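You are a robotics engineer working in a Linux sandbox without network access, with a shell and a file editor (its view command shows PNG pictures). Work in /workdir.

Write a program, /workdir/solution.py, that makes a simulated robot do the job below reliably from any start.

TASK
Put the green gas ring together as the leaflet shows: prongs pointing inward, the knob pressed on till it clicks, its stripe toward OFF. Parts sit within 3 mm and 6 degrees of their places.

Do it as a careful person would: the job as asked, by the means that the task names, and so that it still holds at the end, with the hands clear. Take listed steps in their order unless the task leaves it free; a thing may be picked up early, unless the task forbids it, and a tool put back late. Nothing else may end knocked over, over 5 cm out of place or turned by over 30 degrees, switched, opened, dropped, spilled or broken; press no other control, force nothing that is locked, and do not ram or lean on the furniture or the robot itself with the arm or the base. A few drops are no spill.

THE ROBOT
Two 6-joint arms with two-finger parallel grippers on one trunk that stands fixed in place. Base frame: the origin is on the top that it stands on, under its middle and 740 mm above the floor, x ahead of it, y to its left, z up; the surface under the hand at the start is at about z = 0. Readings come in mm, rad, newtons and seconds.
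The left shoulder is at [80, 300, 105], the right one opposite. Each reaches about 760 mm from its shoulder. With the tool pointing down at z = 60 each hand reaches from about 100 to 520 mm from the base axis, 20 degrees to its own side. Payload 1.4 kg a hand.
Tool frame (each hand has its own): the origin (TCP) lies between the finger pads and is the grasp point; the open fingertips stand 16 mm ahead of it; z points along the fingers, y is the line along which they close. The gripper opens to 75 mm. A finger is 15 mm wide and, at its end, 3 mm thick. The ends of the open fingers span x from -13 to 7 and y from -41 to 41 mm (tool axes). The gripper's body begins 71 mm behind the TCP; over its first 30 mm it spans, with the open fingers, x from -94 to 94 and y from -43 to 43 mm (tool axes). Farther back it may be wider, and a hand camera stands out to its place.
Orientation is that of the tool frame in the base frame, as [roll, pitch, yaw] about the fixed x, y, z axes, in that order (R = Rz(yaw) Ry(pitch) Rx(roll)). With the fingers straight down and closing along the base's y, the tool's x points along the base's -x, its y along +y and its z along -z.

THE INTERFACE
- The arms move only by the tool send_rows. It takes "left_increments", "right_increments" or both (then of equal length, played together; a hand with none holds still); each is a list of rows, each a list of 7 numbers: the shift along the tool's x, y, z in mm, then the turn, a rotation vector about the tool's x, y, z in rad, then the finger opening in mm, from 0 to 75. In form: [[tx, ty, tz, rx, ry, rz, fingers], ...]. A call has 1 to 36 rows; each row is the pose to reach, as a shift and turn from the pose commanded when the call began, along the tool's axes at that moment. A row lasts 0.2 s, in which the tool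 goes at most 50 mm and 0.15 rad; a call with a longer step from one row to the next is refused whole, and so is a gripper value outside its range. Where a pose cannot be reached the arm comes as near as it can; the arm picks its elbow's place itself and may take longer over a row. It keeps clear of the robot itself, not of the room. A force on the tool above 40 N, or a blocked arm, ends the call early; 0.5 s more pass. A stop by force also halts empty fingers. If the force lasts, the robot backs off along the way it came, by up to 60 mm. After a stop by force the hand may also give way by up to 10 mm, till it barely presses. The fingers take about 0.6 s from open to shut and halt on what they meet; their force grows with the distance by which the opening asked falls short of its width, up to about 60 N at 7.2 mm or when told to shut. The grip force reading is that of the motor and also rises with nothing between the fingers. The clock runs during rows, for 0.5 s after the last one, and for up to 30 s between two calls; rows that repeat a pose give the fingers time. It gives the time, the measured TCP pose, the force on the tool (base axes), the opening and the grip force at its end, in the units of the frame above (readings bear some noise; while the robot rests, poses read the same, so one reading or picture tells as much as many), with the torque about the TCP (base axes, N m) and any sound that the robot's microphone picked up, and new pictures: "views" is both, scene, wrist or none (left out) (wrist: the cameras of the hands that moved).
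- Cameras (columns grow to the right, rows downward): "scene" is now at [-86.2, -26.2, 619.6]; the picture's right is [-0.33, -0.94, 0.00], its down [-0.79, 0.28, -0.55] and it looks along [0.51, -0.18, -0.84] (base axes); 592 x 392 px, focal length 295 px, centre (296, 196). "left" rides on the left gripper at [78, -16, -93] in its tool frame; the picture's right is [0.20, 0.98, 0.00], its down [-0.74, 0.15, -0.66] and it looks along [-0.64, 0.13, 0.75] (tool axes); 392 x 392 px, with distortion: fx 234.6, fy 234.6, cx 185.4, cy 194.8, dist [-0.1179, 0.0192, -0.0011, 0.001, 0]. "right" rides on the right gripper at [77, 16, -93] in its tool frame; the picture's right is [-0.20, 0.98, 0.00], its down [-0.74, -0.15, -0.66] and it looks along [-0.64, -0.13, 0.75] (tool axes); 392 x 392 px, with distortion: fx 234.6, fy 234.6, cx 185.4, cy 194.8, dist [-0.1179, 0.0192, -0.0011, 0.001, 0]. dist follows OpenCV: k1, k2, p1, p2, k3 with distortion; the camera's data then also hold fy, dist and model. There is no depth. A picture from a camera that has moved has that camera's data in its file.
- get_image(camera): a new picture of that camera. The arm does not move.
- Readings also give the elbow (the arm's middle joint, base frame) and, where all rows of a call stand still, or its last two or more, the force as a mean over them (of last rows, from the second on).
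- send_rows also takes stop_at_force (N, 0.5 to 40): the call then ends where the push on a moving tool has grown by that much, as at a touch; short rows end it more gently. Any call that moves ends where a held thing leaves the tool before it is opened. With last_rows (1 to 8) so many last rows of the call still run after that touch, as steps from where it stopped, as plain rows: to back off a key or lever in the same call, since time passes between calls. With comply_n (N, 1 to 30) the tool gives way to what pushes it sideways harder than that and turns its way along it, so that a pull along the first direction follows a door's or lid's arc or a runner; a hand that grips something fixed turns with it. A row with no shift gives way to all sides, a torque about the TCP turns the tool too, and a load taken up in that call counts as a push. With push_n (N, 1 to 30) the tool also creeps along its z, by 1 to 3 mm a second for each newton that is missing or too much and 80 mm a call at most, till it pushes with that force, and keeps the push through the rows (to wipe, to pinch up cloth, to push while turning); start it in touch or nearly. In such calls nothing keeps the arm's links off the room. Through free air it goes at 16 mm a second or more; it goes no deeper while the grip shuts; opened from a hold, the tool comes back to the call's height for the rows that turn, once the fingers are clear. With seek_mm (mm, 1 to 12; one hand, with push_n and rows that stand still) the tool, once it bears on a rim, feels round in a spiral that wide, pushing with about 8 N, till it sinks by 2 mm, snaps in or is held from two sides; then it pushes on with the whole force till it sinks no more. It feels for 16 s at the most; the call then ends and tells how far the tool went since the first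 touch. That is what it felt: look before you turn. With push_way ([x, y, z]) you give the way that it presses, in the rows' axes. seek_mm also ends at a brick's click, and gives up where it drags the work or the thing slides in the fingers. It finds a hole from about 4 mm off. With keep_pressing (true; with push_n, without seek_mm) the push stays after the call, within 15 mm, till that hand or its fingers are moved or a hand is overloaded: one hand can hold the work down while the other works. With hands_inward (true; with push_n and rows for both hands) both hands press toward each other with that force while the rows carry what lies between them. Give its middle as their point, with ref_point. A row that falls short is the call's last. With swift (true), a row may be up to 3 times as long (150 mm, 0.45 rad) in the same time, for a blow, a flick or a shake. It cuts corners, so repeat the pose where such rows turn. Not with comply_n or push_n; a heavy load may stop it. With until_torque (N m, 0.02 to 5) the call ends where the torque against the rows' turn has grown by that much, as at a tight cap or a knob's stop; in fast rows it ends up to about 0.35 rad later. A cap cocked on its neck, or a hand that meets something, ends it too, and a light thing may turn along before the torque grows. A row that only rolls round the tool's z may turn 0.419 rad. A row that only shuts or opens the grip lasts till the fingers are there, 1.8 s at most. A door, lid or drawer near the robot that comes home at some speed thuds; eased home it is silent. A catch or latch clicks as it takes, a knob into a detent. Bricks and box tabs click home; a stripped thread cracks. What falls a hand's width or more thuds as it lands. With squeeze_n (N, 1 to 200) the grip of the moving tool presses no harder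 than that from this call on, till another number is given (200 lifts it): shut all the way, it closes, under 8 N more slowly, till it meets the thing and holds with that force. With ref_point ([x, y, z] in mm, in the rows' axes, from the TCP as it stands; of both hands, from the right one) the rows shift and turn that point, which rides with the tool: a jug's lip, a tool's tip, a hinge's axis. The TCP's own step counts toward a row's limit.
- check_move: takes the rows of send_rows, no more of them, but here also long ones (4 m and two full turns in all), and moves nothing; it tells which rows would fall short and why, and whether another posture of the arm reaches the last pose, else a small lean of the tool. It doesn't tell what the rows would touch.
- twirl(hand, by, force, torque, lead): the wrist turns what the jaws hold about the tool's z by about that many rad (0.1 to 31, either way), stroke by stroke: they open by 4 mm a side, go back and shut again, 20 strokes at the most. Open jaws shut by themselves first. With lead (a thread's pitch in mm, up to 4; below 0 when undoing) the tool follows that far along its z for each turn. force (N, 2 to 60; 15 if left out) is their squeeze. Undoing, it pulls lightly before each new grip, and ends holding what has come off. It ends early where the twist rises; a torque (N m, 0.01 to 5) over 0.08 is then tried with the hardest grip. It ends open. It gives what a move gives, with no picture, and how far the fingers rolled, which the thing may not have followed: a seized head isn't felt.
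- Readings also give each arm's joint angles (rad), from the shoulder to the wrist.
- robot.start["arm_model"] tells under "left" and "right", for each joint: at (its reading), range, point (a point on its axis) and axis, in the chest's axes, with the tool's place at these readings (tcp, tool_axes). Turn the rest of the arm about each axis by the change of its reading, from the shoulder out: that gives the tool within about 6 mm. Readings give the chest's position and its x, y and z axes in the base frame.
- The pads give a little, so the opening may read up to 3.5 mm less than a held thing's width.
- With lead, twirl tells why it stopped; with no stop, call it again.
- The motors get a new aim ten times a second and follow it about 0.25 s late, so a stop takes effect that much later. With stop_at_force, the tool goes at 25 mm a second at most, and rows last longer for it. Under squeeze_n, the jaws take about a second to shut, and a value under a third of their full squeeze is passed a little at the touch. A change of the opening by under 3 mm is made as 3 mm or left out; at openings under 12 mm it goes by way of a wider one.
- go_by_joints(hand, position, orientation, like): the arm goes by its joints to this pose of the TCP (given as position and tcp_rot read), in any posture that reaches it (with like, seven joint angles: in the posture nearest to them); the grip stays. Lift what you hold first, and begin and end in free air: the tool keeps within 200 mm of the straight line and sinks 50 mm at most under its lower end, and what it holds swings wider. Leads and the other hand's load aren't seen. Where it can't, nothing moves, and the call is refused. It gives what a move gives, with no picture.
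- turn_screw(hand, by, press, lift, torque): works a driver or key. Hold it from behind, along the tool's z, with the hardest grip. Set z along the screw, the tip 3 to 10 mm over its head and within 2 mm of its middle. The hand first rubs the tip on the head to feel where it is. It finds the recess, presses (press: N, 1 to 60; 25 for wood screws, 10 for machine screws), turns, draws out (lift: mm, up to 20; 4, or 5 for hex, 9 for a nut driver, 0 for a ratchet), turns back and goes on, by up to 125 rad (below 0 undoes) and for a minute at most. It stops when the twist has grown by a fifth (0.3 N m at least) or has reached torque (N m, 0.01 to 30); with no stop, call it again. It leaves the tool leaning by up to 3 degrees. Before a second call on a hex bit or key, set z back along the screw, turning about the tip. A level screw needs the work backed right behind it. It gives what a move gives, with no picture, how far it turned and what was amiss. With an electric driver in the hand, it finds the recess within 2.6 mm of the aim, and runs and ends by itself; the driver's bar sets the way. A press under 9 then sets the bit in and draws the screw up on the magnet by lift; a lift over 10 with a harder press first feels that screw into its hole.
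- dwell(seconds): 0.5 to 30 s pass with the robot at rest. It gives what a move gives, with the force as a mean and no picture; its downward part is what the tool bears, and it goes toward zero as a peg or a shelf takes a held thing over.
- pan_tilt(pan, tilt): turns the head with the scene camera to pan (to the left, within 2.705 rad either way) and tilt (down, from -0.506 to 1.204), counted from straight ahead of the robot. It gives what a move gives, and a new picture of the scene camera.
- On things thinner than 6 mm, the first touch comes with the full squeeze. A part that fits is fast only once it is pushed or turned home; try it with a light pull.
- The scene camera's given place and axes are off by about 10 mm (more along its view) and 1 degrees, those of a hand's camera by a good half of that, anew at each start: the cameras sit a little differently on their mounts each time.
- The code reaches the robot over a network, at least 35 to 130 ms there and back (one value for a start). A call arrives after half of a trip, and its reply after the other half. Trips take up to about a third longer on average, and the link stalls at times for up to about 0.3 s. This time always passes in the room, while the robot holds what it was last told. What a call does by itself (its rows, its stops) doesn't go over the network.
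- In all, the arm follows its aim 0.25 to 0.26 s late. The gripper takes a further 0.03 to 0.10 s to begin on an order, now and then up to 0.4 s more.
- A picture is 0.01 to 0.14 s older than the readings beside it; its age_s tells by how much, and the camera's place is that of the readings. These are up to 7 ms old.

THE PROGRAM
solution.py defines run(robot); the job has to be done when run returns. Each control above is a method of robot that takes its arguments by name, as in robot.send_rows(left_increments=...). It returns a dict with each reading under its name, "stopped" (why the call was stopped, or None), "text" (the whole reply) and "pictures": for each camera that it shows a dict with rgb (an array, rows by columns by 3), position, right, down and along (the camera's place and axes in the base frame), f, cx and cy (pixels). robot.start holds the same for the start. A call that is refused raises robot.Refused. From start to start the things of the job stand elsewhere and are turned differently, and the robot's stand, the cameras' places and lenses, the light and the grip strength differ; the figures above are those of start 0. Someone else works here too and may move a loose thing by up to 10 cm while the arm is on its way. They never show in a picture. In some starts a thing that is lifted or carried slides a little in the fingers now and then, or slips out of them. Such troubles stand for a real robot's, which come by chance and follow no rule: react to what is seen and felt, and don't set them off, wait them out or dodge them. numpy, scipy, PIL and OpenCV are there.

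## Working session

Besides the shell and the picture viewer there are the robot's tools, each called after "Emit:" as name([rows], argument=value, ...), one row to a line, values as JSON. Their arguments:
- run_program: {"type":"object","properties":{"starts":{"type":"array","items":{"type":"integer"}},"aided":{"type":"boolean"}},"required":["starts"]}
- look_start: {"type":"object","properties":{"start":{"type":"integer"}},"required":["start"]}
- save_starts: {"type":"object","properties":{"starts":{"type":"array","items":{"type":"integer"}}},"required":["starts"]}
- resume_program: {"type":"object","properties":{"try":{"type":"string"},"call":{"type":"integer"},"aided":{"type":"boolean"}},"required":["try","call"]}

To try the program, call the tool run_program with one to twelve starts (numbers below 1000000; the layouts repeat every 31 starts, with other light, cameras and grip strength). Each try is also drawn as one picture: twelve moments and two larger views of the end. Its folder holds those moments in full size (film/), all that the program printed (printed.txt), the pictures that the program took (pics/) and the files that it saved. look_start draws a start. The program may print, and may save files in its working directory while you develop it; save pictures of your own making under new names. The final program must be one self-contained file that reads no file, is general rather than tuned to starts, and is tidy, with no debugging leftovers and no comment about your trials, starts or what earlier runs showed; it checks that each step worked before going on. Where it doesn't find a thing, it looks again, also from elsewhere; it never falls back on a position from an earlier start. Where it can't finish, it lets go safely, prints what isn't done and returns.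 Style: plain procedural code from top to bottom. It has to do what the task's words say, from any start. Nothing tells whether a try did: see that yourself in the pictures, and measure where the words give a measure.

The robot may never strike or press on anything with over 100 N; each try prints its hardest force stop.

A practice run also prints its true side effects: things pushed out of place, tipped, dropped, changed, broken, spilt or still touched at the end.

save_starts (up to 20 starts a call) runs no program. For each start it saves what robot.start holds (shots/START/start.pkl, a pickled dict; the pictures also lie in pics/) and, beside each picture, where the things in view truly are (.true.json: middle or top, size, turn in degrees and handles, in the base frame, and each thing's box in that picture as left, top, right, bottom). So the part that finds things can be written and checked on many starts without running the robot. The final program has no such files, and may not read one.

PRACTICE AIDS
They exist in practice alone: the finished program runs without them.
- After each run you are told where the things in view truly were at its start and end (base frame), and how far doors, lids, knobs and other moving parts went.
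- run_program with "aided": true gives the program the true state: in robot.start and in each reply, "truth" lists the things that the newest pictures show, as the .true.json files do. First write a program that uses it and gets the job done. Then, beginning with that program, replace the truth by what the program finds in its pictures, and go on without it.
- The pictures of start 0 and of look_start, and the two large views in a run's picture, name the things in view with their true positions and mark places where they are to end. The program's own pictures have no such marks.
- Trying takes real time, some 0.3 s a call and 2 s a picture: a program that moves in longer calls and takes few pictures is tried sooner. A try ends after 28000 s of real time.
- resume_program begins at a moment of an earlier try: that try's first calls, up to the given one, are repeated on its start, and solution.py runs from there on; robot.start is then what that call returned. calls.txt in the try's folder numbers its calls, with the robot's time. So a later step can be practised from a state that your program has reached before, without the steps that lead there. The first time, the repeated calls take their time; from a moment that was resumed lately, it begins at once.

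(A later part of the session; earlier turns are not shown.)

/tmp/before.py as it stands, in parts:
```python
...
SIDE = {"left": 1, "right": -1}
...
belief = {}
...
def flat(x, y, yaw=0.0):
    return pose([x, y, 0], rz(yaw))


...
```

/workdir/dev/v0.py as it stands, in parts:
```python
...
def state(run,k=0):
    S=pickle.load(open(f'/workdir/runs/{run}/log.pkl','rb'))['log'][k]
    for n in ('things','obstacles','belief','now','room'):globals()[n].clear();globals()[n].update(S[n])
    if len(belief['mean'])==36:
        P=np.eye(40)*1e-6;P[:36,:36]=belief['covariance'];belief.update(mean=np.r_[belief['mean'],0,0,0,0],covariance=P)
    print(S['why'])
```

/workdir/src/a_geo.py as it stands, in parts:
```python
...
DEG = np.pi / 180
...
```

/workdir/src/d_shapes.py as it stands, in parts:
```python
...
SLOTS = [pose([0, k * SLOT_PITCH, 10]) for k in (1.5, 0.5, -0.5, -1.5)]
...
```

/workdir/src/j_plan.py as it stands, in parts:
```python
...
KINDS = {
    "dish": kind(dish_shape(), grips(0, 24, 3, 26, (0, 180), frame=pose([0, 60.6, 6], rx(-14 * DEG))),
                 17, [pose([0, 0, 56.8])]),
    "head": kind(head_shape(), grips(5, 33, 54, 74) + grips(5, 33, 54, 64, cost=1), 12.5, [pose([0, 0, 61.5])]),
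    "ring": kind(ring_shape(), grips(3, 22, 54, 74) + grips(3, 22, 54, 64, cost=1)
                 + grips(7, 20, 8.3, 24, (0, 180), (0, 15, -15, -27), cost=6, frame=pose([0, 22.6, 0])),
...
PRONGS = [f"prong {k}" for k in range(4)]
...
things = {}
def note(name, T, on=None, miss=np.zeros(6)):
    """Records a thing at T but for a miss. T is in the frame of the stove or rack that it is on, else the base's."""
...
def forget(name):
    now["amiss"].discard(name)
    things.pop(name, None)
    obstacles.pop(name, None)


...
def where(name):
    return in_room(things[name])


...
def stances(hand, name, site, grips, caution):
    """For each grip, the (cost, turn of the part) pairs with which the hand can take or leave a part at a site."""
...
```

View /workdir/v/a.png

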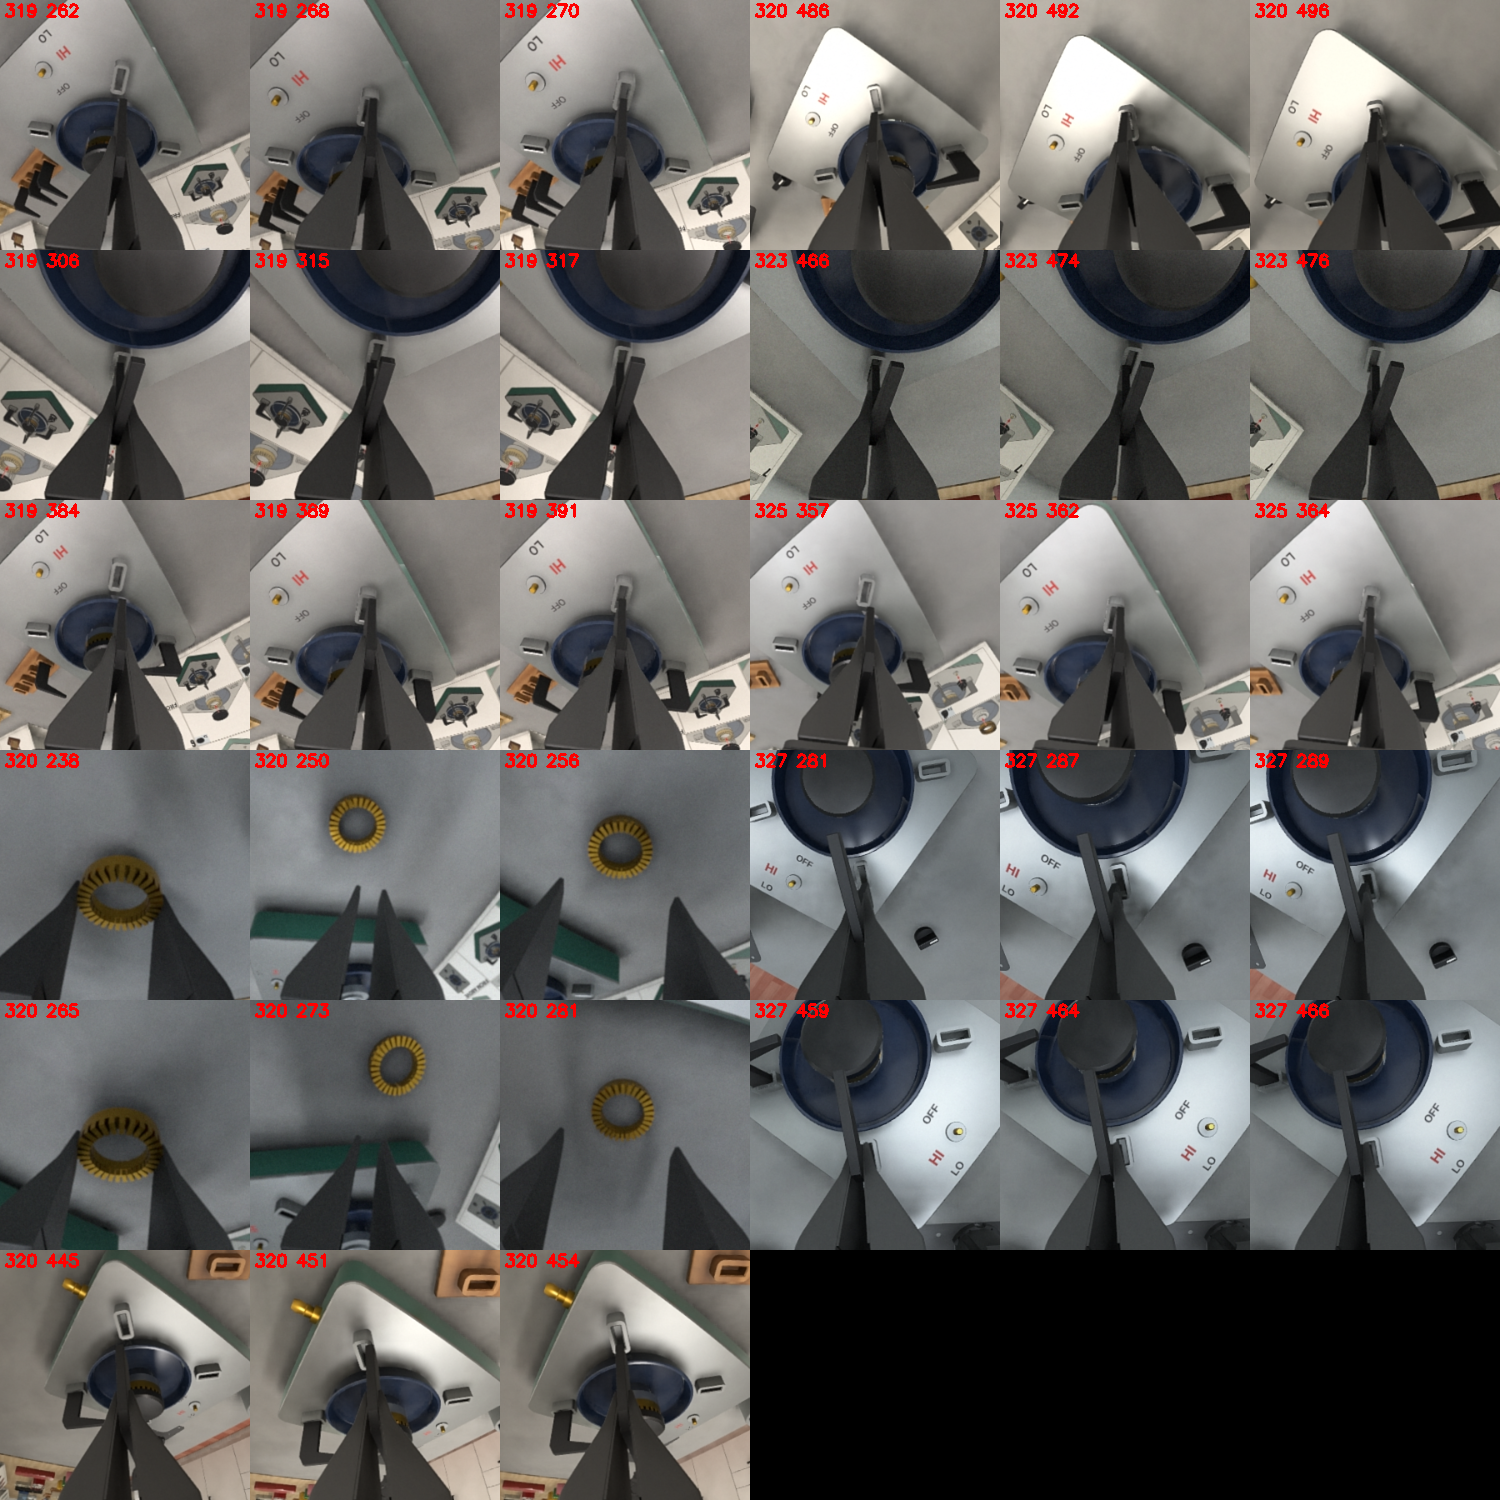

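Emit:
run_program(starts=[329,330,331,332,333,334,335,336,337,338,339,340], aided=false)

```text
start 329: the program ran to its end; ended at 925 s after 457 calls; force stops 0; side effects: none; picture: runs/036_start329/film.png
truly, at the start (base frame, mm): gas ring body middle [312.0, 405.0, 37.0], turned -90.0 degrees; enamel drip dish middle [308.0, 676.0, 10.0], turned 151.0 degrees; burner head middle [122.0, 451.0, 16.0], turned 139.0 degrees; brass flame ring middle [83.0, 656.0, 7.0], turned 61.0 degrees; burner cap middle [395.0, 46.0, 8.0], turned 86.0 degrees; iron pot prong middle [320.0, 245.0, 44.0], turned 158.0 degrees; iron pot prong middle [305.0, 208.0, 44.0], turned 158.0 degrees; iron pot prong middle [290.0, 171.0, 44.0], turned 158.0 degrees; iron pot prong middle [275.0, 134.0, 44.0], turned 158.0 degrees; gas ring knob middle [180.0, 242.0, 14.0], turned 165.0 degrees; press bar middle [380.0, -285.0, 7.0], turned -90.0 degrees; leaflet middle [569.0, -285.0, 133.0], turned -90.0 degrees; tofu press base middle [255.0, -285.0, 67.0], turned -90.0 degrees; support rack middle [279.0, 197.0, 12.0], turned -112.0 degrees; long side board middle [335.0, -452.0, 40.0], turned -180.0 degrees; leaflet middle [606.0, 307.0, 133.0], turned -88.0 degrees
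truly, at the end (base frame, mm): gas ring body middle [312.0, 405.0, 37.0], turned -90.0 degrees; enamel drip dish middle [320.0, 405.0, 66.0], turned 81.0 degrees; burner head middle [320.0, 405.0, 77.0], turned 177.0 degrees; brass flame ring middle [320.0, 405.0, 93.0], turned -21.0 degrees; burner cap middle [321.0, 405.0, 102.0], turned 110.0 degrees; iron pot prong middle [272.0, 357.0, 90.0], turned -135.0 degrees; iron pot prong middle [272.0, 453.0, 90.0], turned 135.0 degrees; iron pot prong middle [368.0, 357.0, 90.0], turned -45.0 degrees; iron pot prong middle [368.0, 453.0, 90.0], turned 45.0 degrees; gas ring knob middle [208.0, 405.0, 73.0], turned -89.0 degrees; tofu press base middle [255.0, -285.0, 67.0], turned -90.0 degrees
The gas ring is put together.

start 330: the program ran to its end; ended at 1036 s after 1266 calls; force stops 0; side effects: none; picture: runs/036_start330/film.png
truly, at the start (base frame, mm): gas ring body middle [276.0, 165.0, 37.0], turned -90.0 degrees; enamel drip dish middle [367.0, 375.0, 10.0], turned -177.0 degrees; burner head middle [141.0, 420.0, 16.0], turned 132.0 degrees; brass flame ring middle [-9.0, 212.0, 7.0], turned -119.0 degrees; burner cap middle [73.0, -92.0, 8.0], turned -72.0 degrees; iron pot prong middle [275.0, 22.0, 44.0], turned 174.0 degrees; iron pot prong middle [271.0, -18.0, 44.0], turned 174.0 degrees; iron pot prong middle [267.0, -58.0, 44.0], turned 174.0 degrees; iron pot prong middle [264.0, -98.0, 44.0], turned 174.0 degrees; gas ring knob middle [355.0, -7.0, 14.0], turned 51.0 degrees; wooden plunger middle [320.0, -335.0, 29.0], turned -90.0 degrees; leaflet middle [557.0, 182.0, 133.0], turned -91.0 degrees; drain plate middle [225.0, -335.0, 6.0], turned -90.0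 degrees; leaflet middle [519.0, -535.0, 133.0], turned -90.0 degrees; press bar middle [330.0, -535.0, 7.0], turned -90.0 degrees; rubber buffer middle [147.0, -305.0, 8.0], turned 90.0 degrees
truly, at the end (base frame, mm): gas ring body middle [276.0, 165.0, 37.0], turned -90.0 degrees; enamel drip dish middle [283.0, 165.0, 66.0], turned 112.0 degrees; burner head middle [284.0, 165.0, 77.0], turned 144.0 degrees; brass flame ring middle [-9.0, 212.0, 7.0], turned -119.0 degrees; burner cap middle [73.0, -92.0, 8.0], turned -72.0 degrees; iron pot prong middle [275.0, 22.0, 44.0], turned 174.0 degrees; iron pot prong middle [271.0, -18.0, 44.0], turned 174.0 degrees; iron pot prong middle [267.0, -58.0, 44.0], turned 174.0 degrees; iron pot prong middle [264.0, -98.0, 44.0], turned 174.0 degrees; gas ring knob middle [355.0, -7.0, 14.0], turned 51.0 degrees; tofu press base middle [205.0, -535.0, 67.0], turned -90.0 degrees; long side board middle [285.0, -702.0, 40.0], turned -180.0 degrees; press bar middle [330.0, -535.0, 7.0], turned -90.0 degrees; long side board middle [285.0, -744.0, 40.0], turned -180.0 degrees; long board rack middle [285.0, -723.0, 10.0], turned -90.0 degrees; drain plate middle [225.0, -335.0, 6.0], turned -90.0 degrees
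Giving up: too much went wrong.
Not done: ring, cap, prong 0, prong 1, prong 2, prong 3, knob

start 331: the program ran to its end; ended at 1008 s after 488 calls; force stops 0; side effects: none; picture: runs/036_start331/film.png
truly, at the start (base frame, mm): gas ring body middle [312.0, 5.0, 37.0], turned -90.0 degrees; enamel drip dish middle [345.0, 230.0, 10.0], turned -107.0 degrees; burner head middle [122.0, 123.0, 16.0], turned 67.0 degrees; brass flame ring middle [287.0, 400.0, 7.0], turned -124.0 degrees; burner cap middle [159.0, -242.0, 8.0], turned 44.0 degrees; iron pot prong middle [344.0, -169.0, 44.0], turned 162.0 degrees; iron pot prong middle [332.0, -207.0, 44.0], turned 162.0 degrees; iron pot prong middle [320.0, -245.0, 44.0], turned 162.0 degrees; iron pot prong middle [307.0, -283.0, 44.0], turned 162.0 degrees; gas ring knob middle [112.0, -70.0, 14.0], turned -155.0 degrees; support rack middle [307.0, -220.0, 12.0], turned -108.0 degrees; wooden plunger middle [370.0, -485.0, 29.0], turned -90.0 degrees; drain plate middle [275.0, -485.0, 6.0], turned -90.0 degrees; leaflet middle [588.0, -63.0, 133.0], turned -89.0 degrees; rubber buffer middle [197.0, -520.0, 8.0], turned 90.0 degrees; press bar middle [380.0, -685.0, 7.0], turned -90.0 degrees
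truly, at the end (base frame, mm): gas ring body middle [312.0, 5.0, 37.0], turned -90.0 degrees; enamel drip dish middle [320.0, 4.0, 66.0], turned -82.0 degrees; burner head middle [320.0, 5.0, 77.0], turned 91.0 degrees; brass flame ring middle [320.0, 5.0, 93.0], turned 105.0 degrees; burner cap middle [320.0, 5.0, 102.0], turned -135.0 degrees; iron pot prong middle [368.0, 53.0, 90.0], turned 45.0 degrees; iron pot prong middle [369.0, -43.0, 90.0], turned -45.0 degrees; iron pot prong middle [272.0, 53.0, 90.0], turned 135.0 degrees; iron pot prong middle [272.0, -43.0, 90.0], turned -135.0 degrees; gas ring knob middle [208.0, 5.0, 73.0], turned -91.0 degrees; tomato cup middle [175.0, 665.0, 21.0], turned -76.0 degrees; tofu press base middle [255.0, -685.0, 67.0], turned -90.0 degrees; bean cup middle [170.0, 760.0, 21.0], turned -84.0 degrees; drain plate middle [275.0, -485.0, 6.0], turned -90.0 degrees; wooden plunger middle [370.0, -485.0, 29.0], turned -90.0 degrees; press bar middle [380.0, -685.0, 7.0], turned -90.0 degrees
The gas ring is put together.

start 332: the program ran to its end; ended at 985 s after 471 calls; force stops 0; side effects: none; picture: runs/036_start332/film.png
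truly, at the start (base frame, mm): gas ring body middle [329.0, -12.0, 37.0], turned -91.0 degrees; enamel drip dish middle [361.0, 228.0, 10.0], turned -160.0 degrees; burner head middle [130.0, 91.0, 16.0], turned -35.0 degrees; brass flame ring middle [188.0, 253.0, 7.0], turned 103.0 degrees; burner cap middle [252.0, -288.0, 8.0], turned -6.0 degrees; iron pot prong middle [373.0, -157.0, 44.0], turned 176.0 degrees; iron pot prong middle [371.0, -197.0, 44.0], turned 176.0 degrees; iron pot prong middle [368.0, -237.0, 44.0], turned 176.0 degrees; iron pot prong middle [365.0, -277.0, 44.0], turned 176.0 degrees; gas ring knob middle [111.0, -102.0, 14.0], turned 139.0 degrees; support rack middle [349.0, -215.0, 12.0], turned -94.0 degrees; wooden plunger middle [370.0, -485.0, 29.0], turned -90.0 degrees; drain plate middle [275.0, -485.0, 6.0], turned -90.0 degrees; leaflet middle [587.0, 112.0, 133.0], turned -90.0 degrees; rubber buffer middle [197.0, -520.0, 8.0], turned 90.0 degrees; press bar middle [380.0, -685.0, 7.0], turned -90.0 degrees
truly, at the end (base frame, mm): gas ring body middle [329.0, -12.0, 37.0], turned -91.0 degrees; enamel drip dish middle [338.0, -13.0, 66.0], turned 176.0 degrees; burner head middle [338.0, -13.0, 77.0], turned -25.0 degrees; brass flame ring middle [338.0, -13.0, 93.0], turned 8.0 degrees; burner cap middle [339.0, -13.0, 102.0], turned 52.0 degrees; iron pot prong middle [288.0, -60.0, 90.0], turned -136.0 degrees; iron pot prong middle [290.0, 37.0, 90.0], turned 134.0 degrees; iron pot prong middle [384.0, -62.0, 90.0], turned -46.0 degrees; iron pot prong middle [387.0, 34.0, 90.0], turned 44.0 degrees; gas ring knob middle [225.0, -10.0, 73.0], turned -91.0 degrees; tomato cup middle [175.0, 665.0, 21.0],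 turned -76.0 degrees; tofu press base middle [255.0, -685.0, 67.0], turned -90.0 degrees; drain plate middle [275.0, -485.0, 6.0], turned -90.0 degrees; bean cup middle [170.0, 760.0, 21.0], turned -84.0 degrees; wooden plunger middle [370.0, -485.0, 29.0], turned -90.0 degrees; press bar middle [380.0, -685.0, 7.0], turned -90.0 degrees
The gas ring is put together.

start 333: the program ran to its end; ended at 1223 s after 593 calls; force stops 0; side effects: none; picture: runs/036_start333/film.png
truly, at the start (base frame, mm): gas ring body middle [338.0, 107.0, 37.0], turned -84.0 degrees; enamel drip dish middle [352.0, 353.0, 10.0], turned 148.0 degrees; burner head middle [143.0, 129.0, 16.0], turned -105.0 degrees; brass flame ring middle [111.0, 437.0, 7.0], turned -47.0 degrees; burner cap middle [185.0, -91.0, 8.0], turned -87.0 degrees; iron pot prong middle [343.0, -56.0, 44.0], turned -164.0 degrees; iron pot prong middle [354.0, -95.0, 44.0], turned -164.0 degrees; iron pot prong middle [365.0, -133.0, 44.0], turned -164.0 degrees; iron pot prong middle [376.0, -172.0, 44.0], turned -164.0 degrees; gas ring knob middle [206.0, -168.0, 14.0], turned 40.0 degrees; wooden plunger middle [370.0, -385.0, 29.0], turned -90.0 degrees; drain plate middle [275.0, -385.0, 6.0], turned -90.0 degrees; support rack middle [340.0, -119.0, 12.0], turned -74.0 degrees; rubber buffer middle [197.0, -355.0, 8.0], turned 90.0 degrees; leaflet middle [612.0, 103.0, 133.0], turned -92.0 degrees; press bar middle [380.0, -585.0, 7.0], turned -90.0 degrees
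truly, at the end (base frame, mm): gas ring body middle [339.0, 107.0, 37.0], turned -84.0 degrees; enamel drip dish middle [347.0, 107.0, 66.0], turned 131.0 degrees; burner head middle [347.0, 108.0, 77.0], turned 91.0 degrees; brass flame ring middle [347.0, 108.0, 93.0], turned -65.0 degrees; burner cap middle [347.0, 108.0, 102.0], turned -33.0 degrees; iron pot prong middle [294.0, 151.0, 90.0], turned 141.0 degrees; iron pot prong middle [399.0, 65.0, 90.0], turned -40.0 degrees; iron pot prong middle [390.0, 161.0, 90.0], turned 51.0 degrees; iron pot prong middle [303.0, 55.0, 90.0], turned -129.0 degrees; gas ring knob middle [235.0, 97.0, 73.0], turned -83.0 degrees; tofu press base middle [255.0, -585.0, 67.0], turned -90.0 degrees; tomato cup middle [175.0, 765.0, 21.0], turned -76.0 degrees; long side board middle [335.0, -752.0, 40.0], turned -180.0 degrees; press bar middle [380.0, -585.0, 7.0], turned -90.0 degrees; drain plate middle [275.0, -385.0, 6.0], turned -90.0 degrees; long side board middle [335.0, -794.0, 40.0], turned -180.0 degrees
The gas ring is put together.

start 334: the program ran to its end; ended at 786 s after 390 calls; force stops 0; side effects: none; picture: runs/036_start334/film.png
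truly, at the start (base frame, mm): gas ring body middle [264.0, 256.0, 37.0], turned -92.0 degrees; enamel drip dish middle [318.0, 519.0, 10.0], turned 125.0 degrees; burner head middle [123.0, 544.0, 16.0], turned -60.0 degrees; brass flame ring middle [-10.0, 411.0, 7.0], turned 62.0 degrees; burner cap middle [125.0, -23.0, 8.0], turned 99.0 degrees; iron pot prong middle [265.0, 62.0, 44.0], turned -167.0 degrees; iron pot prong middle [274.0, 23.0, 44.0], turned -167.0 degrees; iron pot prong middle [283.0, -16.0, 44.0], turned -167.0 degrees; iron pot prong middle [292.0, -55.0, 44.0], turned -167.0 degrees; gas ring knob middle [366.0, 36.0, 14.0], turned 43.0 degrees; wooden plunger middle [320.0, -235.0, 29.0], turned -90.0 degrees; leaflet middle [549.0, 269.0, 133.0], turned -96.0 degrees; leaflet middle [519.0, -435.0, 133.0], turned -90.0 degrees; press bar middle [330.0, -435.0, 7.0], turned -90.0 degrees; drain plate middle [225.0, -235.0, 6.0], turned -90.0 degrees; tofu press base middle [205.0, -435.0, 67.0], turned -90.0 degrees
truly, at the end (base frame, mm): gas ring body middle [264.0, 256.0, 37.0], turned -92.0 degrees; enamel drip dish middle [273.0, 255.0, 66.0], turned 135.0 degrees; burner head middle [272.0, 256.0, 77.0], turned -134.0 degrees; brass flame ring middle [272.0, 255.0, 93.0], turned -169.0 degrees; burner cap middle [273.0, 255.0, 102.0], turned 109.0 degrees; iron pot prong middle [222.0, 209.0, 90.0], turned -137.0 degrees; iron pot prong middle [226.0, 305.0, 90.0], turned 133.0 degrees; iron pot prong middle [319.0, 206.0, 90.0], turned -47.0 degrees; iron pot prong middle [322.0, 302.0, 90.0], turned 43.0 degrees; gas ring knob middle [160.0, 259.0, 73.0], turned -91.0 degrees; long side board middle [285.0, -602.0,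 40.0], turned -180.0 degrees; long side board middle [285.0, -644.0, 40.0], turned -180.0 degrees; long board rack middle [285.0, -623.0, 10.0], turned -90.0 degrees; tofu press base middle [205.0, -435.0, 67.0], turned -90.0 degrees; press bar middle [330.0, -435.0, 7.0], turned -90.0 degrees; leaflet middle [519.0, -435.0, 133.0], turned -90.0 degrees
The gas ring is put together.

start 335: the program ran to its end; ended at 1504 s after 682 calls; force stops 0; side effects: none; picture: runs/036_start335/film.png
truly, at the start (base frame, mm): gas ring body middle [265.0, 369.0, 37.0], turned -86.0 degrees; enamel drip dish middle [312.0, 598.0, 10.0], turned -176.0 degrees; burner head middle [55.0, 469.0, 16.0], turned 31.0 degrees; brass flame ring middle [-19.0, 606.0, 7.0], turned -107.0 degrees; burner cap middle [28.0, 114.0, 8.0], turned 131.0 degrees; iron pot prong middle [398.0, 149.0, 44.0], turned 148.0 degrees; iron pot prong middle [377.0, 115.0, 44.0], turned 148.0 degrees; iron pot prong middle [355.0, 82.0, 44.0], turned 148.0 degrees; iron pot prong middle [334.0, 48.0, 44.0], turned 148.0 degrees; gas ring knob middle [197.0, 147.0, 14.0], turned 45.0 degrees; leaflet middle [519.0, -335.0, 133.0], turned -90.0 degrees; press bar middle [330.0, -335.0, 7.0], turned -90.0 degrees; leaflet middle [549.0, 355.0, 133.0], turned -90.0 degrees; wooden plunger middle [320.0, -135.0, 29.0], turned -90.0 degrees; support rack middle [349.0, 109.0, 12.0], turned -122.0 degrees; tofu press base middle [205.0, -335.0, 67.0], turned -90.0 degrees
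truly, at the end (base frame, mm): gas ring body middle [265.0, 369.0, 37.0], turned -86.0 degrees; enamel drip dish middle [274.0, 369.0, 66.0], turned 163.0 degrees; burner head middle [273.0, 369.0, 77.0], turned -26.0 degrees; brass flame ring middle [273.0, 370.0, 93.0], turned 159.0 degrees; burner cap middle [274.0, 369.0, 102.0], turned -99.0 degrees; iron pot prong middle [229.0, 318.0, 90.0], turned -131.0 degrees; iron pot prong middle [222.0, 414.0, 90.0], turned 139.0 degrees; iron pot prong middle [318.0, 421.0, 90.0], turned 49.0 degrees; iron pot prong middle [324.0, 325.0, 90.0], turned -41.0 degrees; gas ring knob middle [161.0, 362.0, 73.0], turned -87.0 degrees; tofu press base middle [205.0, -335.0, 67.0], turned -90.0 degrees; press bar middle [330.0, -335.0, 7.0], turned -90.0 degrees
The gas ring is put together.

start 336: the program ran to its end; ended at 1154 s after 545 calls; force stops 0; side effects: none; picture: runs/036_start336/film.png
truly, at the start (base frame, mm): gas ring body middle [355.0, -157.0, 37.0], turned -45.0 degrees; enamel drip dish middle [199.0, -24.0, 10.0], turned 33.0 degrees; burner head middle [94.0, -127.0, 16.0], turned -155.0 degrees; brass flame ring middle [170.0, 144.0, 7.0], turned -101.0 degrees; burner cap middle [497.0, -487.0, 8.0], turned 161.0 degrees; iron pot prong middle [497.0, -253.0, 44.0], turned -150.0 degrees; iron pot prong middle [517.0, -288.0, 44.0], turned -150.0 degrees; iron pot prong middle [537.0, -322.0, 44.0], turned -150.0 degrees; iron pot prong middle [557.0, -357.0, 44.0], turned -150.0 degrees; gas ring knob middle [702.0, -248.0, 14.0], turned 66.0 degrees; leaflet middle [498.0, 112.0, 133.0], turned -52.0 degrees; rubber buffer middle [602.0, -536.0, 8.0], turned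 135.0 degrees
truly, at the end (base frame, mm): gas ring body middle [355.0, -157.0, 37.0], turned -45.0 degrees; enamel drip dish middle [361.0, -151.0, 66.0], turned -103.0 degrees; burner head middle [361.0, -151.0, 77.0], turned 140.0 degrees; brass flame ring middle [361.0, -152.0, 93.0], turned -69.0 degrees; burner cap middle [361.0, -152.0, 102.0], turned -144.0 degrees; iron pot prong middle [428.0, -151.0, 90.0], turned 0.0 degrees; iron pot prong middle [360.0, -84.0, 90.0], turned 90.0 degrees; iron pot prong middle [361.0, -219.0, 90.0], turned -90.0 degrees; iron pot prong middle [292.0, -152.0, 90.0], turned -180.0 degrees; gas ring knob middle [281.0, -231.0, 73.0], turned -44.0 degrees; leaflet middle [-103.0, 674.0, 133.0], turned -45.0 degrees; omelette cup middle [-339.0, 375.0, 21.0], turned -54.0 degrees; bean cup middle [-276.0, 304.0, 21.0], turned -39.0 degrees; tomato cup middle [-205.0, 240.0, 21.0], turned -31.0 degrees
The gas ring is put together.

start 337: the program ran to its end; ended at 1462 s after 660 calls; force stops 0; side effects: none; picture: runs/036_start337/film.png
truly, at the start (base frame, mm): gas ring body middle [321.0, 50.0, 37.0], turned -93.0 degrees; enamel drip dish middle [437.0, 299.0, 10.0], turned -176.0 degrees; burner head middle [248.0, 237.0, 16.0], turned 40.0 degrees; brass flame ring middle [82.0, 81.0, 7.0], turned 137.0 degrees; burner cap middle [198.0, -356.0, 8.0], turned -112.0 degrees; iron pot prong middle [365.0, -101.0, 44.0], turned 171.0 degrees; iron pot prong middle [359.0, -141.0, 44.0], turned 171.0 degrees; iron pot prong middle [353.0, -180.0, 44.0], turned 171.0 degrees; iron pot prong middle [347.0, -220.0, 44.0], turned 171.0 degrees; gas ring knob middle [435.0, -205.0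, 14.0], turned -25.0 degrees; support rack middle [336.0, -157.0, 12.0], turned -99.0 degrees; wooden plunger middle [370.0, -485.0, 29.0], turned -90.0 degrees; drain plate middle [275.0, -485.0, 6.0], turned -90.0 degrees; rubber buffer middle [197.0, -520.0, 8.0], turned 90.0 degrees; leaflet middle [590.0, -14.0, 133.0], turned -95.0 degrees; press bar middle [380.0, -685.0, 7.0], turned -90.0 degrees
truly, at the end (base frame, mm): gas ring body middle [321.0, 50.0, 37.0], turned -93.0 degrees; enamel drip dish middle [329.0, 50.0, 66.0], turned 158.0 degrees; burner head middle [329.0, 50.0, 77.0], turned 13.0 degrees; brass flame ring middle [329.0, 50.0, 93.0], turned -128.0 degrees; burner cap middle [329.0, 51.0, 102.0], turned 8.0 degrees; iron pot prong middle [283.0, 100.0, 90.0], turned 132.0 degrees; iron pot prong middle [279.0, 4.0, 90.0], turned -138.0 degrees; iron pot prong middle [375.0, 0.0, 90.0], turned -48.0 degrees; iron pot prong middle [379.0, 95.0, 90.0], turned 42.0 degrees; gas ring knob middle [217.0, 56.0, 73.0], turned -90.0 degrees; tomato cup middle [175.0, 665.0, 21.0], turned -76.0 degrees; rubber buffer middle [197.0, -520.0, 8.0], turned 90.0 degrees; tofu press base middle [255.0, -685.0, 67.0], turned -90.0 degrees; rubber buffer middle [197.0, -455.0, 8.0], turned 90.0 degrees; drain plate middle [275.0, -485.0, 6.0], turned -90.0 degrees; bean cup middle [170.0, 760.0, 21.0], turned -84.0 degrees
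The gas ring is put together.

start 338: the program ran to its end; ended at 810 s after 418 calls; force stops 0; side effects: none; picture: runs/036_start338/film.png
truly, at the start (base frame, mm): gas ring body middle [301.0, 188.0, 37.0], turned -87.0 degrees; enamel drip dish middle [376.0, 414.0, 10.0], turned -86.0 degrees; burner head middle [165.0, 474.0, 16.0], turned 13.0 degrees; brass flame ring middle [34.0, 431.0, 7.0], turned 65.0 degrees; burner cap middle [187.0, -58.0, 8.0], turned 55.0 degrees; iron pot prong middle [340.0, 25.0, 44.0], turned 176.0 degrees; iron pot prong middle [337.0, -15.0, 44.0], turned 176.0 degrees; iron pot prong middle [335.0, -55.0, 44.0], turned 176.0 degrees; iron pot prong middle [332.0, -95.0, 44.0], turned 176.0 degrees; gas ring knob middle [230.0, 362.0, 14.0], turned -114.0 degrees; wooden plunger middle [370.0, -285.0, 29.0], turned -90.0 degrees; drain plate middle [275.0, -285.0, 6.0], turned -90.0 degrees; leaflet middle [593.0, 218.0, 133.0], turned -95.0 degrees; press bar middle [380.0, -485.0, 7.0], turned -90.0 degrees; rubber buffer middle [197.0, -320.0, 8.0], turned 90.0 degrees; rubber buffer middle [197.0, -255.0, 8.0], turned 90.0 degrees
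truly, at the end (base frame, mm): gas ring body middle [301.0, 188.0, 37.0], turned -87.0 degrees; enamel drip dish middle [308.0, 188.0, 66.0], turned -178.0 degrees; burner head middle [309.0, 188.0, 77.0], turned -67.0 degrees; brass flame ring middle [308.0, 188.0, 93.0], turned -64.0 degrees; burner cap middle [309.0, 187.0, 102.0], turned 130.0 degrees; iron pot prong middle [359.0, 143.0, 90.0], turned -42.0 degrees; iron pot prong middle [355.0, 238.0, 90.0], turned 48.0 degrees; iron pot prong middle [259.0, 234.0, 90.0], turned 138.0 degrees; iron pot prong middle [263.0, 138.0, 90.0], turned -132.0 degrees; gas ring knob middle [197.0, 183.0, 73.0], turned -88.0 degrees; tofu press base middle [255.0, -485.0, 67.0], turned -90.0 degrees; long side board middle [335.0, -652.0, 40.0], turned -180.0 degrees; long side board middle [335.0, -694.0, 40.0], turned -180.0 degrees; long board rack middle [335.0, -673.0, 10.0], turned -90.0 degrees; press bar middle [380.0, -485.0, 7.0], turned -90.0 degrees; tomato cup middle [175.0, 865.0, 21.0], turned -76.0 degrees
The gas ring is put together.

start 339: the program ran to its end; ended at 894 s after 474 calls; force stops 0; side effects: none; picture: runs/036_start339/film.png
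truly, at the start (base frame, mm): gas ring body middle [290.0, -189.0, 37.0], turned -77.0 degrees; enamel drip dish middle [330.0, 84.0, 10.0], turned 17.0 degrees; burner head middle [140.0, 22.0, 16.0], turned 61.0 degrees; brass flame ring middle [137.0, 137.0, 7.0], turned 56.0 degrees; burner cap middle [67.0, -490.0, 8.0], turned -76.0 degrees; iron pot prong middle [339.0, -354.0, 44.0], turned 178.0 degrees; iron pot prong middle [338.0, -394.0, 44.0], turned 178.0 degrees; iron pot prong middle [337.0, -434.0, 44.0], turned 178.0 degrees; iron pot prong middle [336.0, -474.0, 44.0], turned 178.0 degrees; gas ring knob middle [438.0, -503.0, 14.0], turned 55.0 degrees; rubber buffer middle [197.0, -655.0, 8.0], turned 90.0 degrees; rubber buffer middle [197.0, -720.0, 8.0], turned 90.0 degrees; drain plate middle [275.0, -685.0, 6.0], turned -90.0 degrees; wooden plunger middle [370.0, -685.0, 29.0], turned -90.0 degrees; support rack middle [318.0, -413.0, 12.0], turned -92.0 degrees; tofu press base middle [255.0, -885.0, 67.0], turned -90.0 degrees
truly, at the end (base frame, mm): gas ring body middle [290.0, -189.0, 37.0], turned -77.0 degrees; enamel drip dish middle [298.0, -187.0, 66.0], turned -65.0 degrees; burner head middle [298.0, -187.0, 77.0], turned -23.0 degrees; brass flame ring middle [298.0, -187.0, 93.0], turned 80.0 degrees; burner cap middle [298.0, -187.0, 102.0], turned 57.0 degrees; iron pot prong middle [262.0, -244.0, 90.0], turned -123.0 degrees; iron pot prong middle [241.0, -151.0, 90.0], turned 148.0 degrees; iron pot prong middle [355.0, -224.0, 90.0], turned -32.0 degrees; iron pot prong middle [334.0, -130.0, 90.0], turned 58.0 degrees; gas ring knob middle [189.0, -212.0, 73.0], turned -78.0 degrees; bean cup middle [170.0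, 560.0, 21.0], turned -84.0 degrees; omelette cup middle [175.0, 655.0, 21.0], turned -99.0 degrees; rubber buffer middle [197.0, -655.0, 8.0], turned 90.0 degrees; rubber buffer middle [197.0, -720.0, 8.0], turned 90.0 degrees; drain plate middle [275.0, -685.0, 6.0], turned -90.0 degrees; wooden plunger middle [370.0, -685.0, 29.0], turned -90.0 degrees
The gas ring is put together.

start 340: the program ran to its end; ended at 1005 s after 468 calls; force stops 0; side effects: none; picture: runs/036_start340/film.png
truly, at the start (base frame, mm): gas ring body middle [262.0, 55.0, 37.0], turned -90.0 degrees; enamel drip dish middle [268.0, 273.0, 10.0], turned 166.0 degrees; burner head middle [158.0, 455.0, 16.0], turned -28.0 degrees; brass flame ring middle [-2.0, 134.0, 7.0], turned 157.0 degrees; burner cap middle [297.0, -336.0, 8.0], turned 83.0 degrees; iron pot prong middle [391.0, -121.0, 44.0], turned 159.0 degrees; iron pot prong middle [377.0, -159.0, 44.0], turned 159.0 degrees; iron pot prong middle [363.0, -196.0, 44.0], turned 159.0 degrees; iron pot prong middle [348.0, -234.0, 44.0], turned 159.0 degrees; gas ring knob middle [233.0, -140.0, 14.0], turned 29.0 degrees; support rack middle [351.0, -170.0, 12.0], turned -111.0 degrees; wooden plunger middle [320.0, -435.0, 29.0], turned -90.0 degrees; leaflet middle [544.0, 138.0, 133.0], turned -96.0 degrees; drain plate middle [225.0, -435.0, 6.0], turned -90.0 degrees; rubber buffer middle [147.0, -470.0, 8.0], turned 90.0 degrees; leaflet middle [519.0, -635.0, 133.0], turned -90.0 degrees
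truly, at the end (base frame, mm): gas ring body middle [262.0, 55.0, 37.0], turned -90.0 degrees; enamel drip dish middle [271.0, 55.0, 66.0], turned -171.0 degrees; burner head middle [270.0, 55.0, 77.0], turned -63.0 degrees; brass flame ring middle [269.0, 54.0, 93.0], turned 12.0 degrees; burner cap middle [269.0, 55.0, 102.0], turned 167.0 degrees; iron pot prong middle [318.0, 103.0, 90.0], turned 45.0 degrees; iron pot prong middle [222.0, 103.0, 90.0], turned 135.0 degrees; iron pot prong middle [318.0, 7.0, 90.0], turned -45.0 degrees; iron pot prong middle [222.0, 7.0, 90.0], turned -135.0 degrees; gas ring knob middle [158.0, 55.0, 73.0], turned -89.0 degrees; tofu press base middle [205.0, -635.0, 67.0], turned -90.0 degrees; tomato cup middle [125.0, 715.0, 21.0], turned -76.0 degrees; rubber buffer middle [147.0, -470.0, 8.0], turned 90.0 degrees; drain plate middle [225.0, -435.0, 6.0], turned -90.0 degrees; press bar middle [330.0, -635.0, 7.0], turned -90.0 degrees; rubber buffer middle [147.0, -405.0, 8.0], turned 90.0 degrees
The gas ring is put together.
```

```bash
cd /workdir; cp solution.py dev/final_v1.py; for d in runs/0*_start*; do n=${d##*start}; [ $((n%31)) -eq 20 ] && echo $d $(grep -h "LEG ring" $d/trace.txt 2>/dev/null | cut -c1-60) "noreach" $(grep -c "no reach" $d/trace.txt 2>/dev/null); done; awk '$2>300{k=$4; if(k==p)n++; else{if(p)printf "%s×%d@%d ",substr(p,1,5),n,t; p=k;n=1;t=$2}}' runs/036_start330/calls.txt | cut -c1-1500; ls runs/036_start330/pics/*.png | tail -12
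```

```text
runs/027_start20 noreach 0
runs/030_start144 367 #47 LEG ring right 9.51 34 54 stove [0. 0.] 428 #53 LEG ring right 9.98 39 54 stove [0. 0.] 484 #59 LEG ring right 10.68 34 54 stove [0. 0.] 558 #65 LEG ring right 11.36 39 54 stove [0. 0.] 963 #71 LEG ring right 63.70 39 54 stove [0. 0.] 1063 #77 LEG ring right 73.35 39 54 stove [0. 0.] noreach 7
runs/031_start175 noreach 3
runs/032_start206 390 #46 LEG ring left 8.77 -15 8.30 stove [0. 0.] noreach 0
runs/036_start330 noreach
send_×1@302 get_i×1@302 send_×2@304 get_i×1@307 check×1@319 send_×2@324 check×7@326 send_×1@329 check×7@329 send_×1@331 check×7@331 send_×1@333 check×7@333 send_×1@335 check×7@336 send_×1@339 check×7@339 send_×1@341 check×7@341 send_×1@343 check×7@343 send_×1@359 check×7@360 send_×1@362 check×7@362 send_×1@364 check×7@365 send_×1@367 check×1@368 send_×1@373 check×7@373 send_×1@375 check×7@375 send_×1@378 check×7@378 send_×1@380 check×7@380 send_×1@395 check×1@396 send_×1@402 check×7@402 send_×1@404 check×7@404 send_×1@406 check×7@406 send_×1@409 check×7@409 send_×1@411 check×7@411 send_×1@415 check×7@415 send_×1@418 check×7@418 send_×1@435 check×1@435 send_×1@441 check×7@441 send_×1@443 check×7@443 send_×1@446 check×7@446 send_×1@449 check×7@449 send_×1@451 check×7@451 send_×1@454 check×7@454 send_×1@456 check×7@456 send_×1@473 check×1@473 send_×1@478 check×7@478 send_×1@481 check×7@481 send_×1@483 check×7@483 send_×1@486 check×7@486 send_×1@489 check×7@489 send_×1@491 check×7@491 send_×1@494 check×7@494 send_×1@512 check×1@513 send_×1@519 check×7@520 send_×1@522 check×7@522 send_×1@525 check×7@526 send_×1@528 check×7@528 send_×1@530 check×7@530 send_×1@532 check×7@532 send_×1@534 check×7@534 send_×1@554 check×1@555 send_×1@561 check×7@562 send_×1@564 check×7@565 send_×1@567 check×7@567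 send_×1@570 check×7@570 send_×1@574 check×7@574 send_×1@575 check×7@576 send_×1@577 check×7@577 send_×1@597 check×1@597 send_×1@602 check×7@602 send_×1@605 check×7@605 send_×1@607 check×7@607 
runs/036_start330/pics/145_left.png
runs/036_start330/pics/148_left.png
runs/036_start330/pics/152_left.png
runs/036_start330/pics/158_left.png
runs/036_start330/pics/162_left.png
runs/036_start330/pics/165_left.png
runs/036_start330/pics/168_left.png
runs/036_start330/pics/172_left.png
runs/036_start330/pics/175_left.png
runs/036_start330/pics/177_left.png
runs/036_start330/pics/180_left.png
runs/036_start330/pics/184_left.png
```

View /workdir/runs/036_start330/film.png

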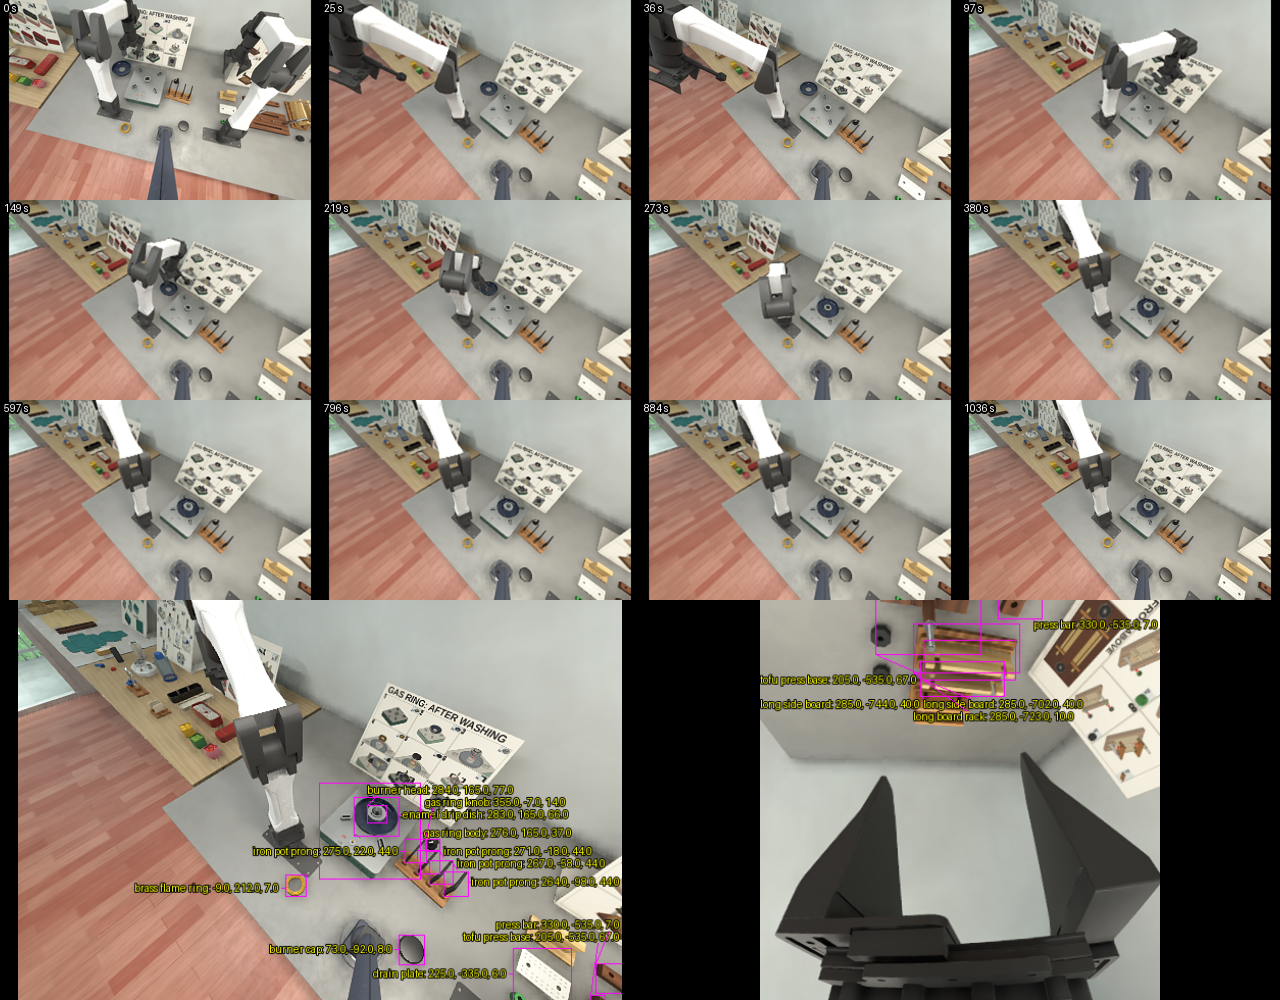

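```bash
cd /workdir; export OMP_NUM_THREADS=1 OPENBLAS_NUM_THREADS=1; grep -h "no reach\|SETBACK\|FOUND ring\|LEG ring" runs/030_start144/trace.txt runs/031_start175/trace.txt runs/032_start206/trace.txt | cut -c1-260 | head -24; ls runs/036_start330/pics/*.png | sed 's/.*\///' | tr '\n' ' '; cd dev; cat > q70.py <<'E'
exec(open('v0.py').read())
state('032_start206',-1)
for n in ['ring','cap',*PRONGS,'knob']:forget(n)
for n,s in zip(PRONGS,SLOTS):note(n,s,'rack')
print(where('stove')[:2,3],belief['mean'][36:],belief['mean'][:6]/DEG,belief['mean'][12:18]/DEG)
off=where('stove')[:2,3]-[284,165]
G=KINDS['ring']['grips']
for dx,dy in ((0,0),(6,0),(0,6),(-6,0),(0,-6),(8,8)):
  note('ring',flat(-9+off[0]+dx,212+off[1]+dy))
  for c in (1,0.5,0):
    out=[]
    for hand in SIDE:
        S=stances(hand,'ring',things['ring'],G,c);L=sorted((f[0]+g['cost'],g['width'],g['opening'],round(-np.arcsin(g['pose'][2,0])/DEG)) for g,F in zip(G,S) for f in F)
        out.append((hand,len(L),[(round(float(l[0]),1),*l[1:]) for l in L[:2]]))
    print(dx,dy,c,out)
E
python3 q70.py
```

```text
163 #22 FOUND ring [ -7. 234.] 0
331 #45 SETBACK lost sight of the ring
358 #46 FOUND ring [  3. 230.] 0
367 #47 LEG ring right 9.51 34 54 stove [0. 0.]
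419 #52 SETBACK the fingers do not come round the ring
428 #53 LEG ring right 9.98 39 54 stove [0. 0.]
477 #58 SETBACK the fingers do not come round the ring
484 #59 LEG ring right 10.68 34 54 stove [0. 0.]
549 #64 SETBACK the fingers do not come round the ring
558 #65 LEG ring right 11.36 39 54 stove [0. 0.]
614 #70 SETBACK the fingers do not come round the ring
931 #70 SETBACK no way to take the ring
945 #70 SETBACK no way to take the ring
955 #70   no reach right [1.76, 0.61, 1.53, 0.25, 1.71, 0.21] 4 right hand would fall short: row 4 (row 4: the arm would meet the robot's body; short by 11.0 mm and 0.0 rad; no clear posture reaches the last pose from here; it does with the tool turned by [-0.
963 #71 LEG ring right 63.70 39 54 stove [0. 0.]
1020 #76 SETBACK the fingers do not come round the ring
1043 #76 SETBACK no way to take the ring
1055 #76   no reach right [1.79, 0.64, 1.47, 0.32, 1.85, 0.4] 4 right hand would fall short: row 4 (row 4: the arm would meet the robot's body; short by 6.0 mm and 0.0 rad; no clear posture reaches the last pose from here)
1055 #76   no reach right [1.79, 0.64, 1.47, 0.32, 1.85, 0.4] 5 right hand would fall short: row 5 (row 5: the arm would meet the robot's body; short by 8.0 mm and 0.0 rad; no clear posture reaches the last pose from here)
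1055 #76   no reach right [1.79, 0.64, 1.47, 0.32, 1.85, 0.4] 6 right hand would fall short: row 6 (row 6: the arm would meet the robot's body; short by 6.0 mm and 0.0 rad; no clear posture reaches the last pose from here)
1058 #76   no reach right [1.76, 0.61, 1.52, 0.25, 1.71, 0.2] 4 right hand would fall short: row 4 (row 4: the arm would meet the robot's body; short by 18.0 mm and 0.0 rad; no clear posture reaches the last pose from here; it does with the tool turned by [-0.
1058 #76   no reach right [1.76, 0.61, 1.52, 0.25, 1.71, 0.2] 5 right hand would fall short: row 5 (row 5: the arm would meet the robot's body; short by 20.0 mm and 0.0 rad; no clear posture reaches the last pose from here; it does with the tool turned by [-0.
1058 #76   no reach right [1.76, 0.61, 1.52, 0.25, 1.71, 0.2] 6 right hand would fall short: row 6 (row 6: the arm would meet the robot's body; short by 18.0 mm and 0.0 rad; no clear posture reaches the last pose from here; it does with the tool turned by [-0.
1063 #77 LEG ring right 73.35 39 54 stove [0. 0.]
000_left.png 000_right.png 000_scene.png 013_left.png 014_right.png 015_scene.png 016_scene.png 017_scene.png 028_scene.png 029_scene.png 030_scene.png 035_left.png 038_left.png 043_left.png 048_left.png 053_left.png 056_left.png 060_left.png 066_right.png 068_right.png 073_right.png 077_right.png 080_right.png 085_right.png 093_left.png 098_left.png 103_left.png 110_right.png 118_left.png 124_left.png 127_left.png 129_left.png 132_left.png 135_left.png 140_left.png 142_left.png 145_left.png 148_left.png 152_left.png 158_left.png 162_left.png 165_left.png 168_left.png 172_left.png 175_left.png 177_left.png 180_left.png 184_left.png end
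[289.03 159.06] [-10.68  -4.47   9.37   0.05] [ 2.28  0.39 -1.38 -3.21  3.75 -1.28] [-1.72  0.56  0.39  4.95  0.96  0.35]
0 0 1 [('left', 17, [(8.1, 8.3, 24, -15), (8.4, 8.3, 24, -15)]), ('right', 24, [(4.7, 54, 74, 23), (4.7, 54, 64, 23)])]
0 0 0.5 [('left', 43, [(7.9, 8.3, 24, -15), (8.0, 54, 74, -39)]), ('right', 38, [(4.0, 54, 74, 23), (4.0, 54, 74, 23)])]
0 0 0 [('left', 68, [(5.7, 54, 74, -39), (6.7, 54, 64, -39)]), ('right', 58, [(3.5, 54, 74, 23), (3.6, 54, 74, 23)])]
6 0 1 [('left', 11, [(8.9, 8.3, 24, -15), (8.9, 8.3, 24, -15)]), ('right', 20, [(5.7, 54, 64, 23), (6.5, 54, 74, 23)])]
6 0 0.5 [('left', 14, [(8.4, 8.3, 24, -15), (8.5, 8.3, 24, -15)]), ('right', 39, [(4.8, 54, 74, 23), (4.9, 54, 64, 23)])]
6 0 0 [('left', 33, [(7.6, 54, 74, -39), (8.1, 8.3, 24, -15)]), ('right', 62, [(4.0, 54, 74, 23), (4.3, 54, 74, 23)])]
0 6 1 [('left', 12, [(8.1, 8.3, 24, -15), (8.3, 8.3, 24, -15)]), ('right', 20, [(5.3, 54, 74, 23), (5.7, 54, 64, 23)])]
0 6 0.5 [('left', 29, [(7.9, 8.3, 24, -15), (8.0, 8.3, 24, -15)]), ('right', 32, [(4.5, 54, 74, 23), (5.1, 54, 64, 23)])]
0 6 0 [('left', 43, [(7.7, 8.3, 24, -15), (7.8, 8.3, 24, -15)]), ('right', 54, [(4.0, 54, 74, 23), (4.6, 54, 74, 29)])]
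-6 0 1 [('left', 45, [(7.8, 8.3, 24, -15), (7.9, 8.3, 24, 0)]), ('right', 37, [(4.2, 54, 74, 23), (4.2, 54, 74, 29)])]
-6 0 0.5 [('left', 64, [(5.8, 54, 74, -39), (6.8, 54, 64, -39)]), ('right', 44, [(3.5, 54, 74, 23), (3.6, 54, 74, 29)])]
-6 0 0 [('left', 79, [(4.8, 54, 74, -39), (5.2, 54, 74, -34)]), ('right', 54, [(3.2, 54, 74, 23), (3.3, 54, 74, 29)])]
0 -6 1 [('left', 33, [(7.8, 54, 74, -39), (8.2, 8.3, 24, -15)]), ('right', 32, [(3.8, 54, 74, 23), (4.3, 54, 74, 23)])]
0 -6 0.5 [('left', 61, [(5.6, 54, 74, -39), (6.4, 54, 74, -39)]), ('right', 50, [(3.3, 54, 74, 23), (3.7, 54, 74, 23)])]
0 -6 0 [('left', 74, [(4.6, 54, 74, -27), (4.8, 54, 74, -39)]), ('right', 68, [(3.0, 54, 74, 23), (3.3, 54, 74, 23)])]
8 8 1 [('left', 6, [(9.3, 8.3, 24, -15), (9.4, 8.3, 24, -15)]), ('right', 6, [(8.0, 54, 64, 34), (11.6, 54, 64, 29)])]
8 8 0.5 [('left', 10, [(8.6, 8.3, 24, -15), (8.7, 8.3, 24, -15)]), ('right', 18, [(6.4, 54, 64, 34), (7.0, 54, 74, 34)])]
8 8 0 [('left', 13, [(8.2, 8.3, 24, -15), (8.3, 8.3, 24, -15)]), ('right', 40, [(5.4, 54, 74, 34), (5.5, 54, 74, 29)])]
```

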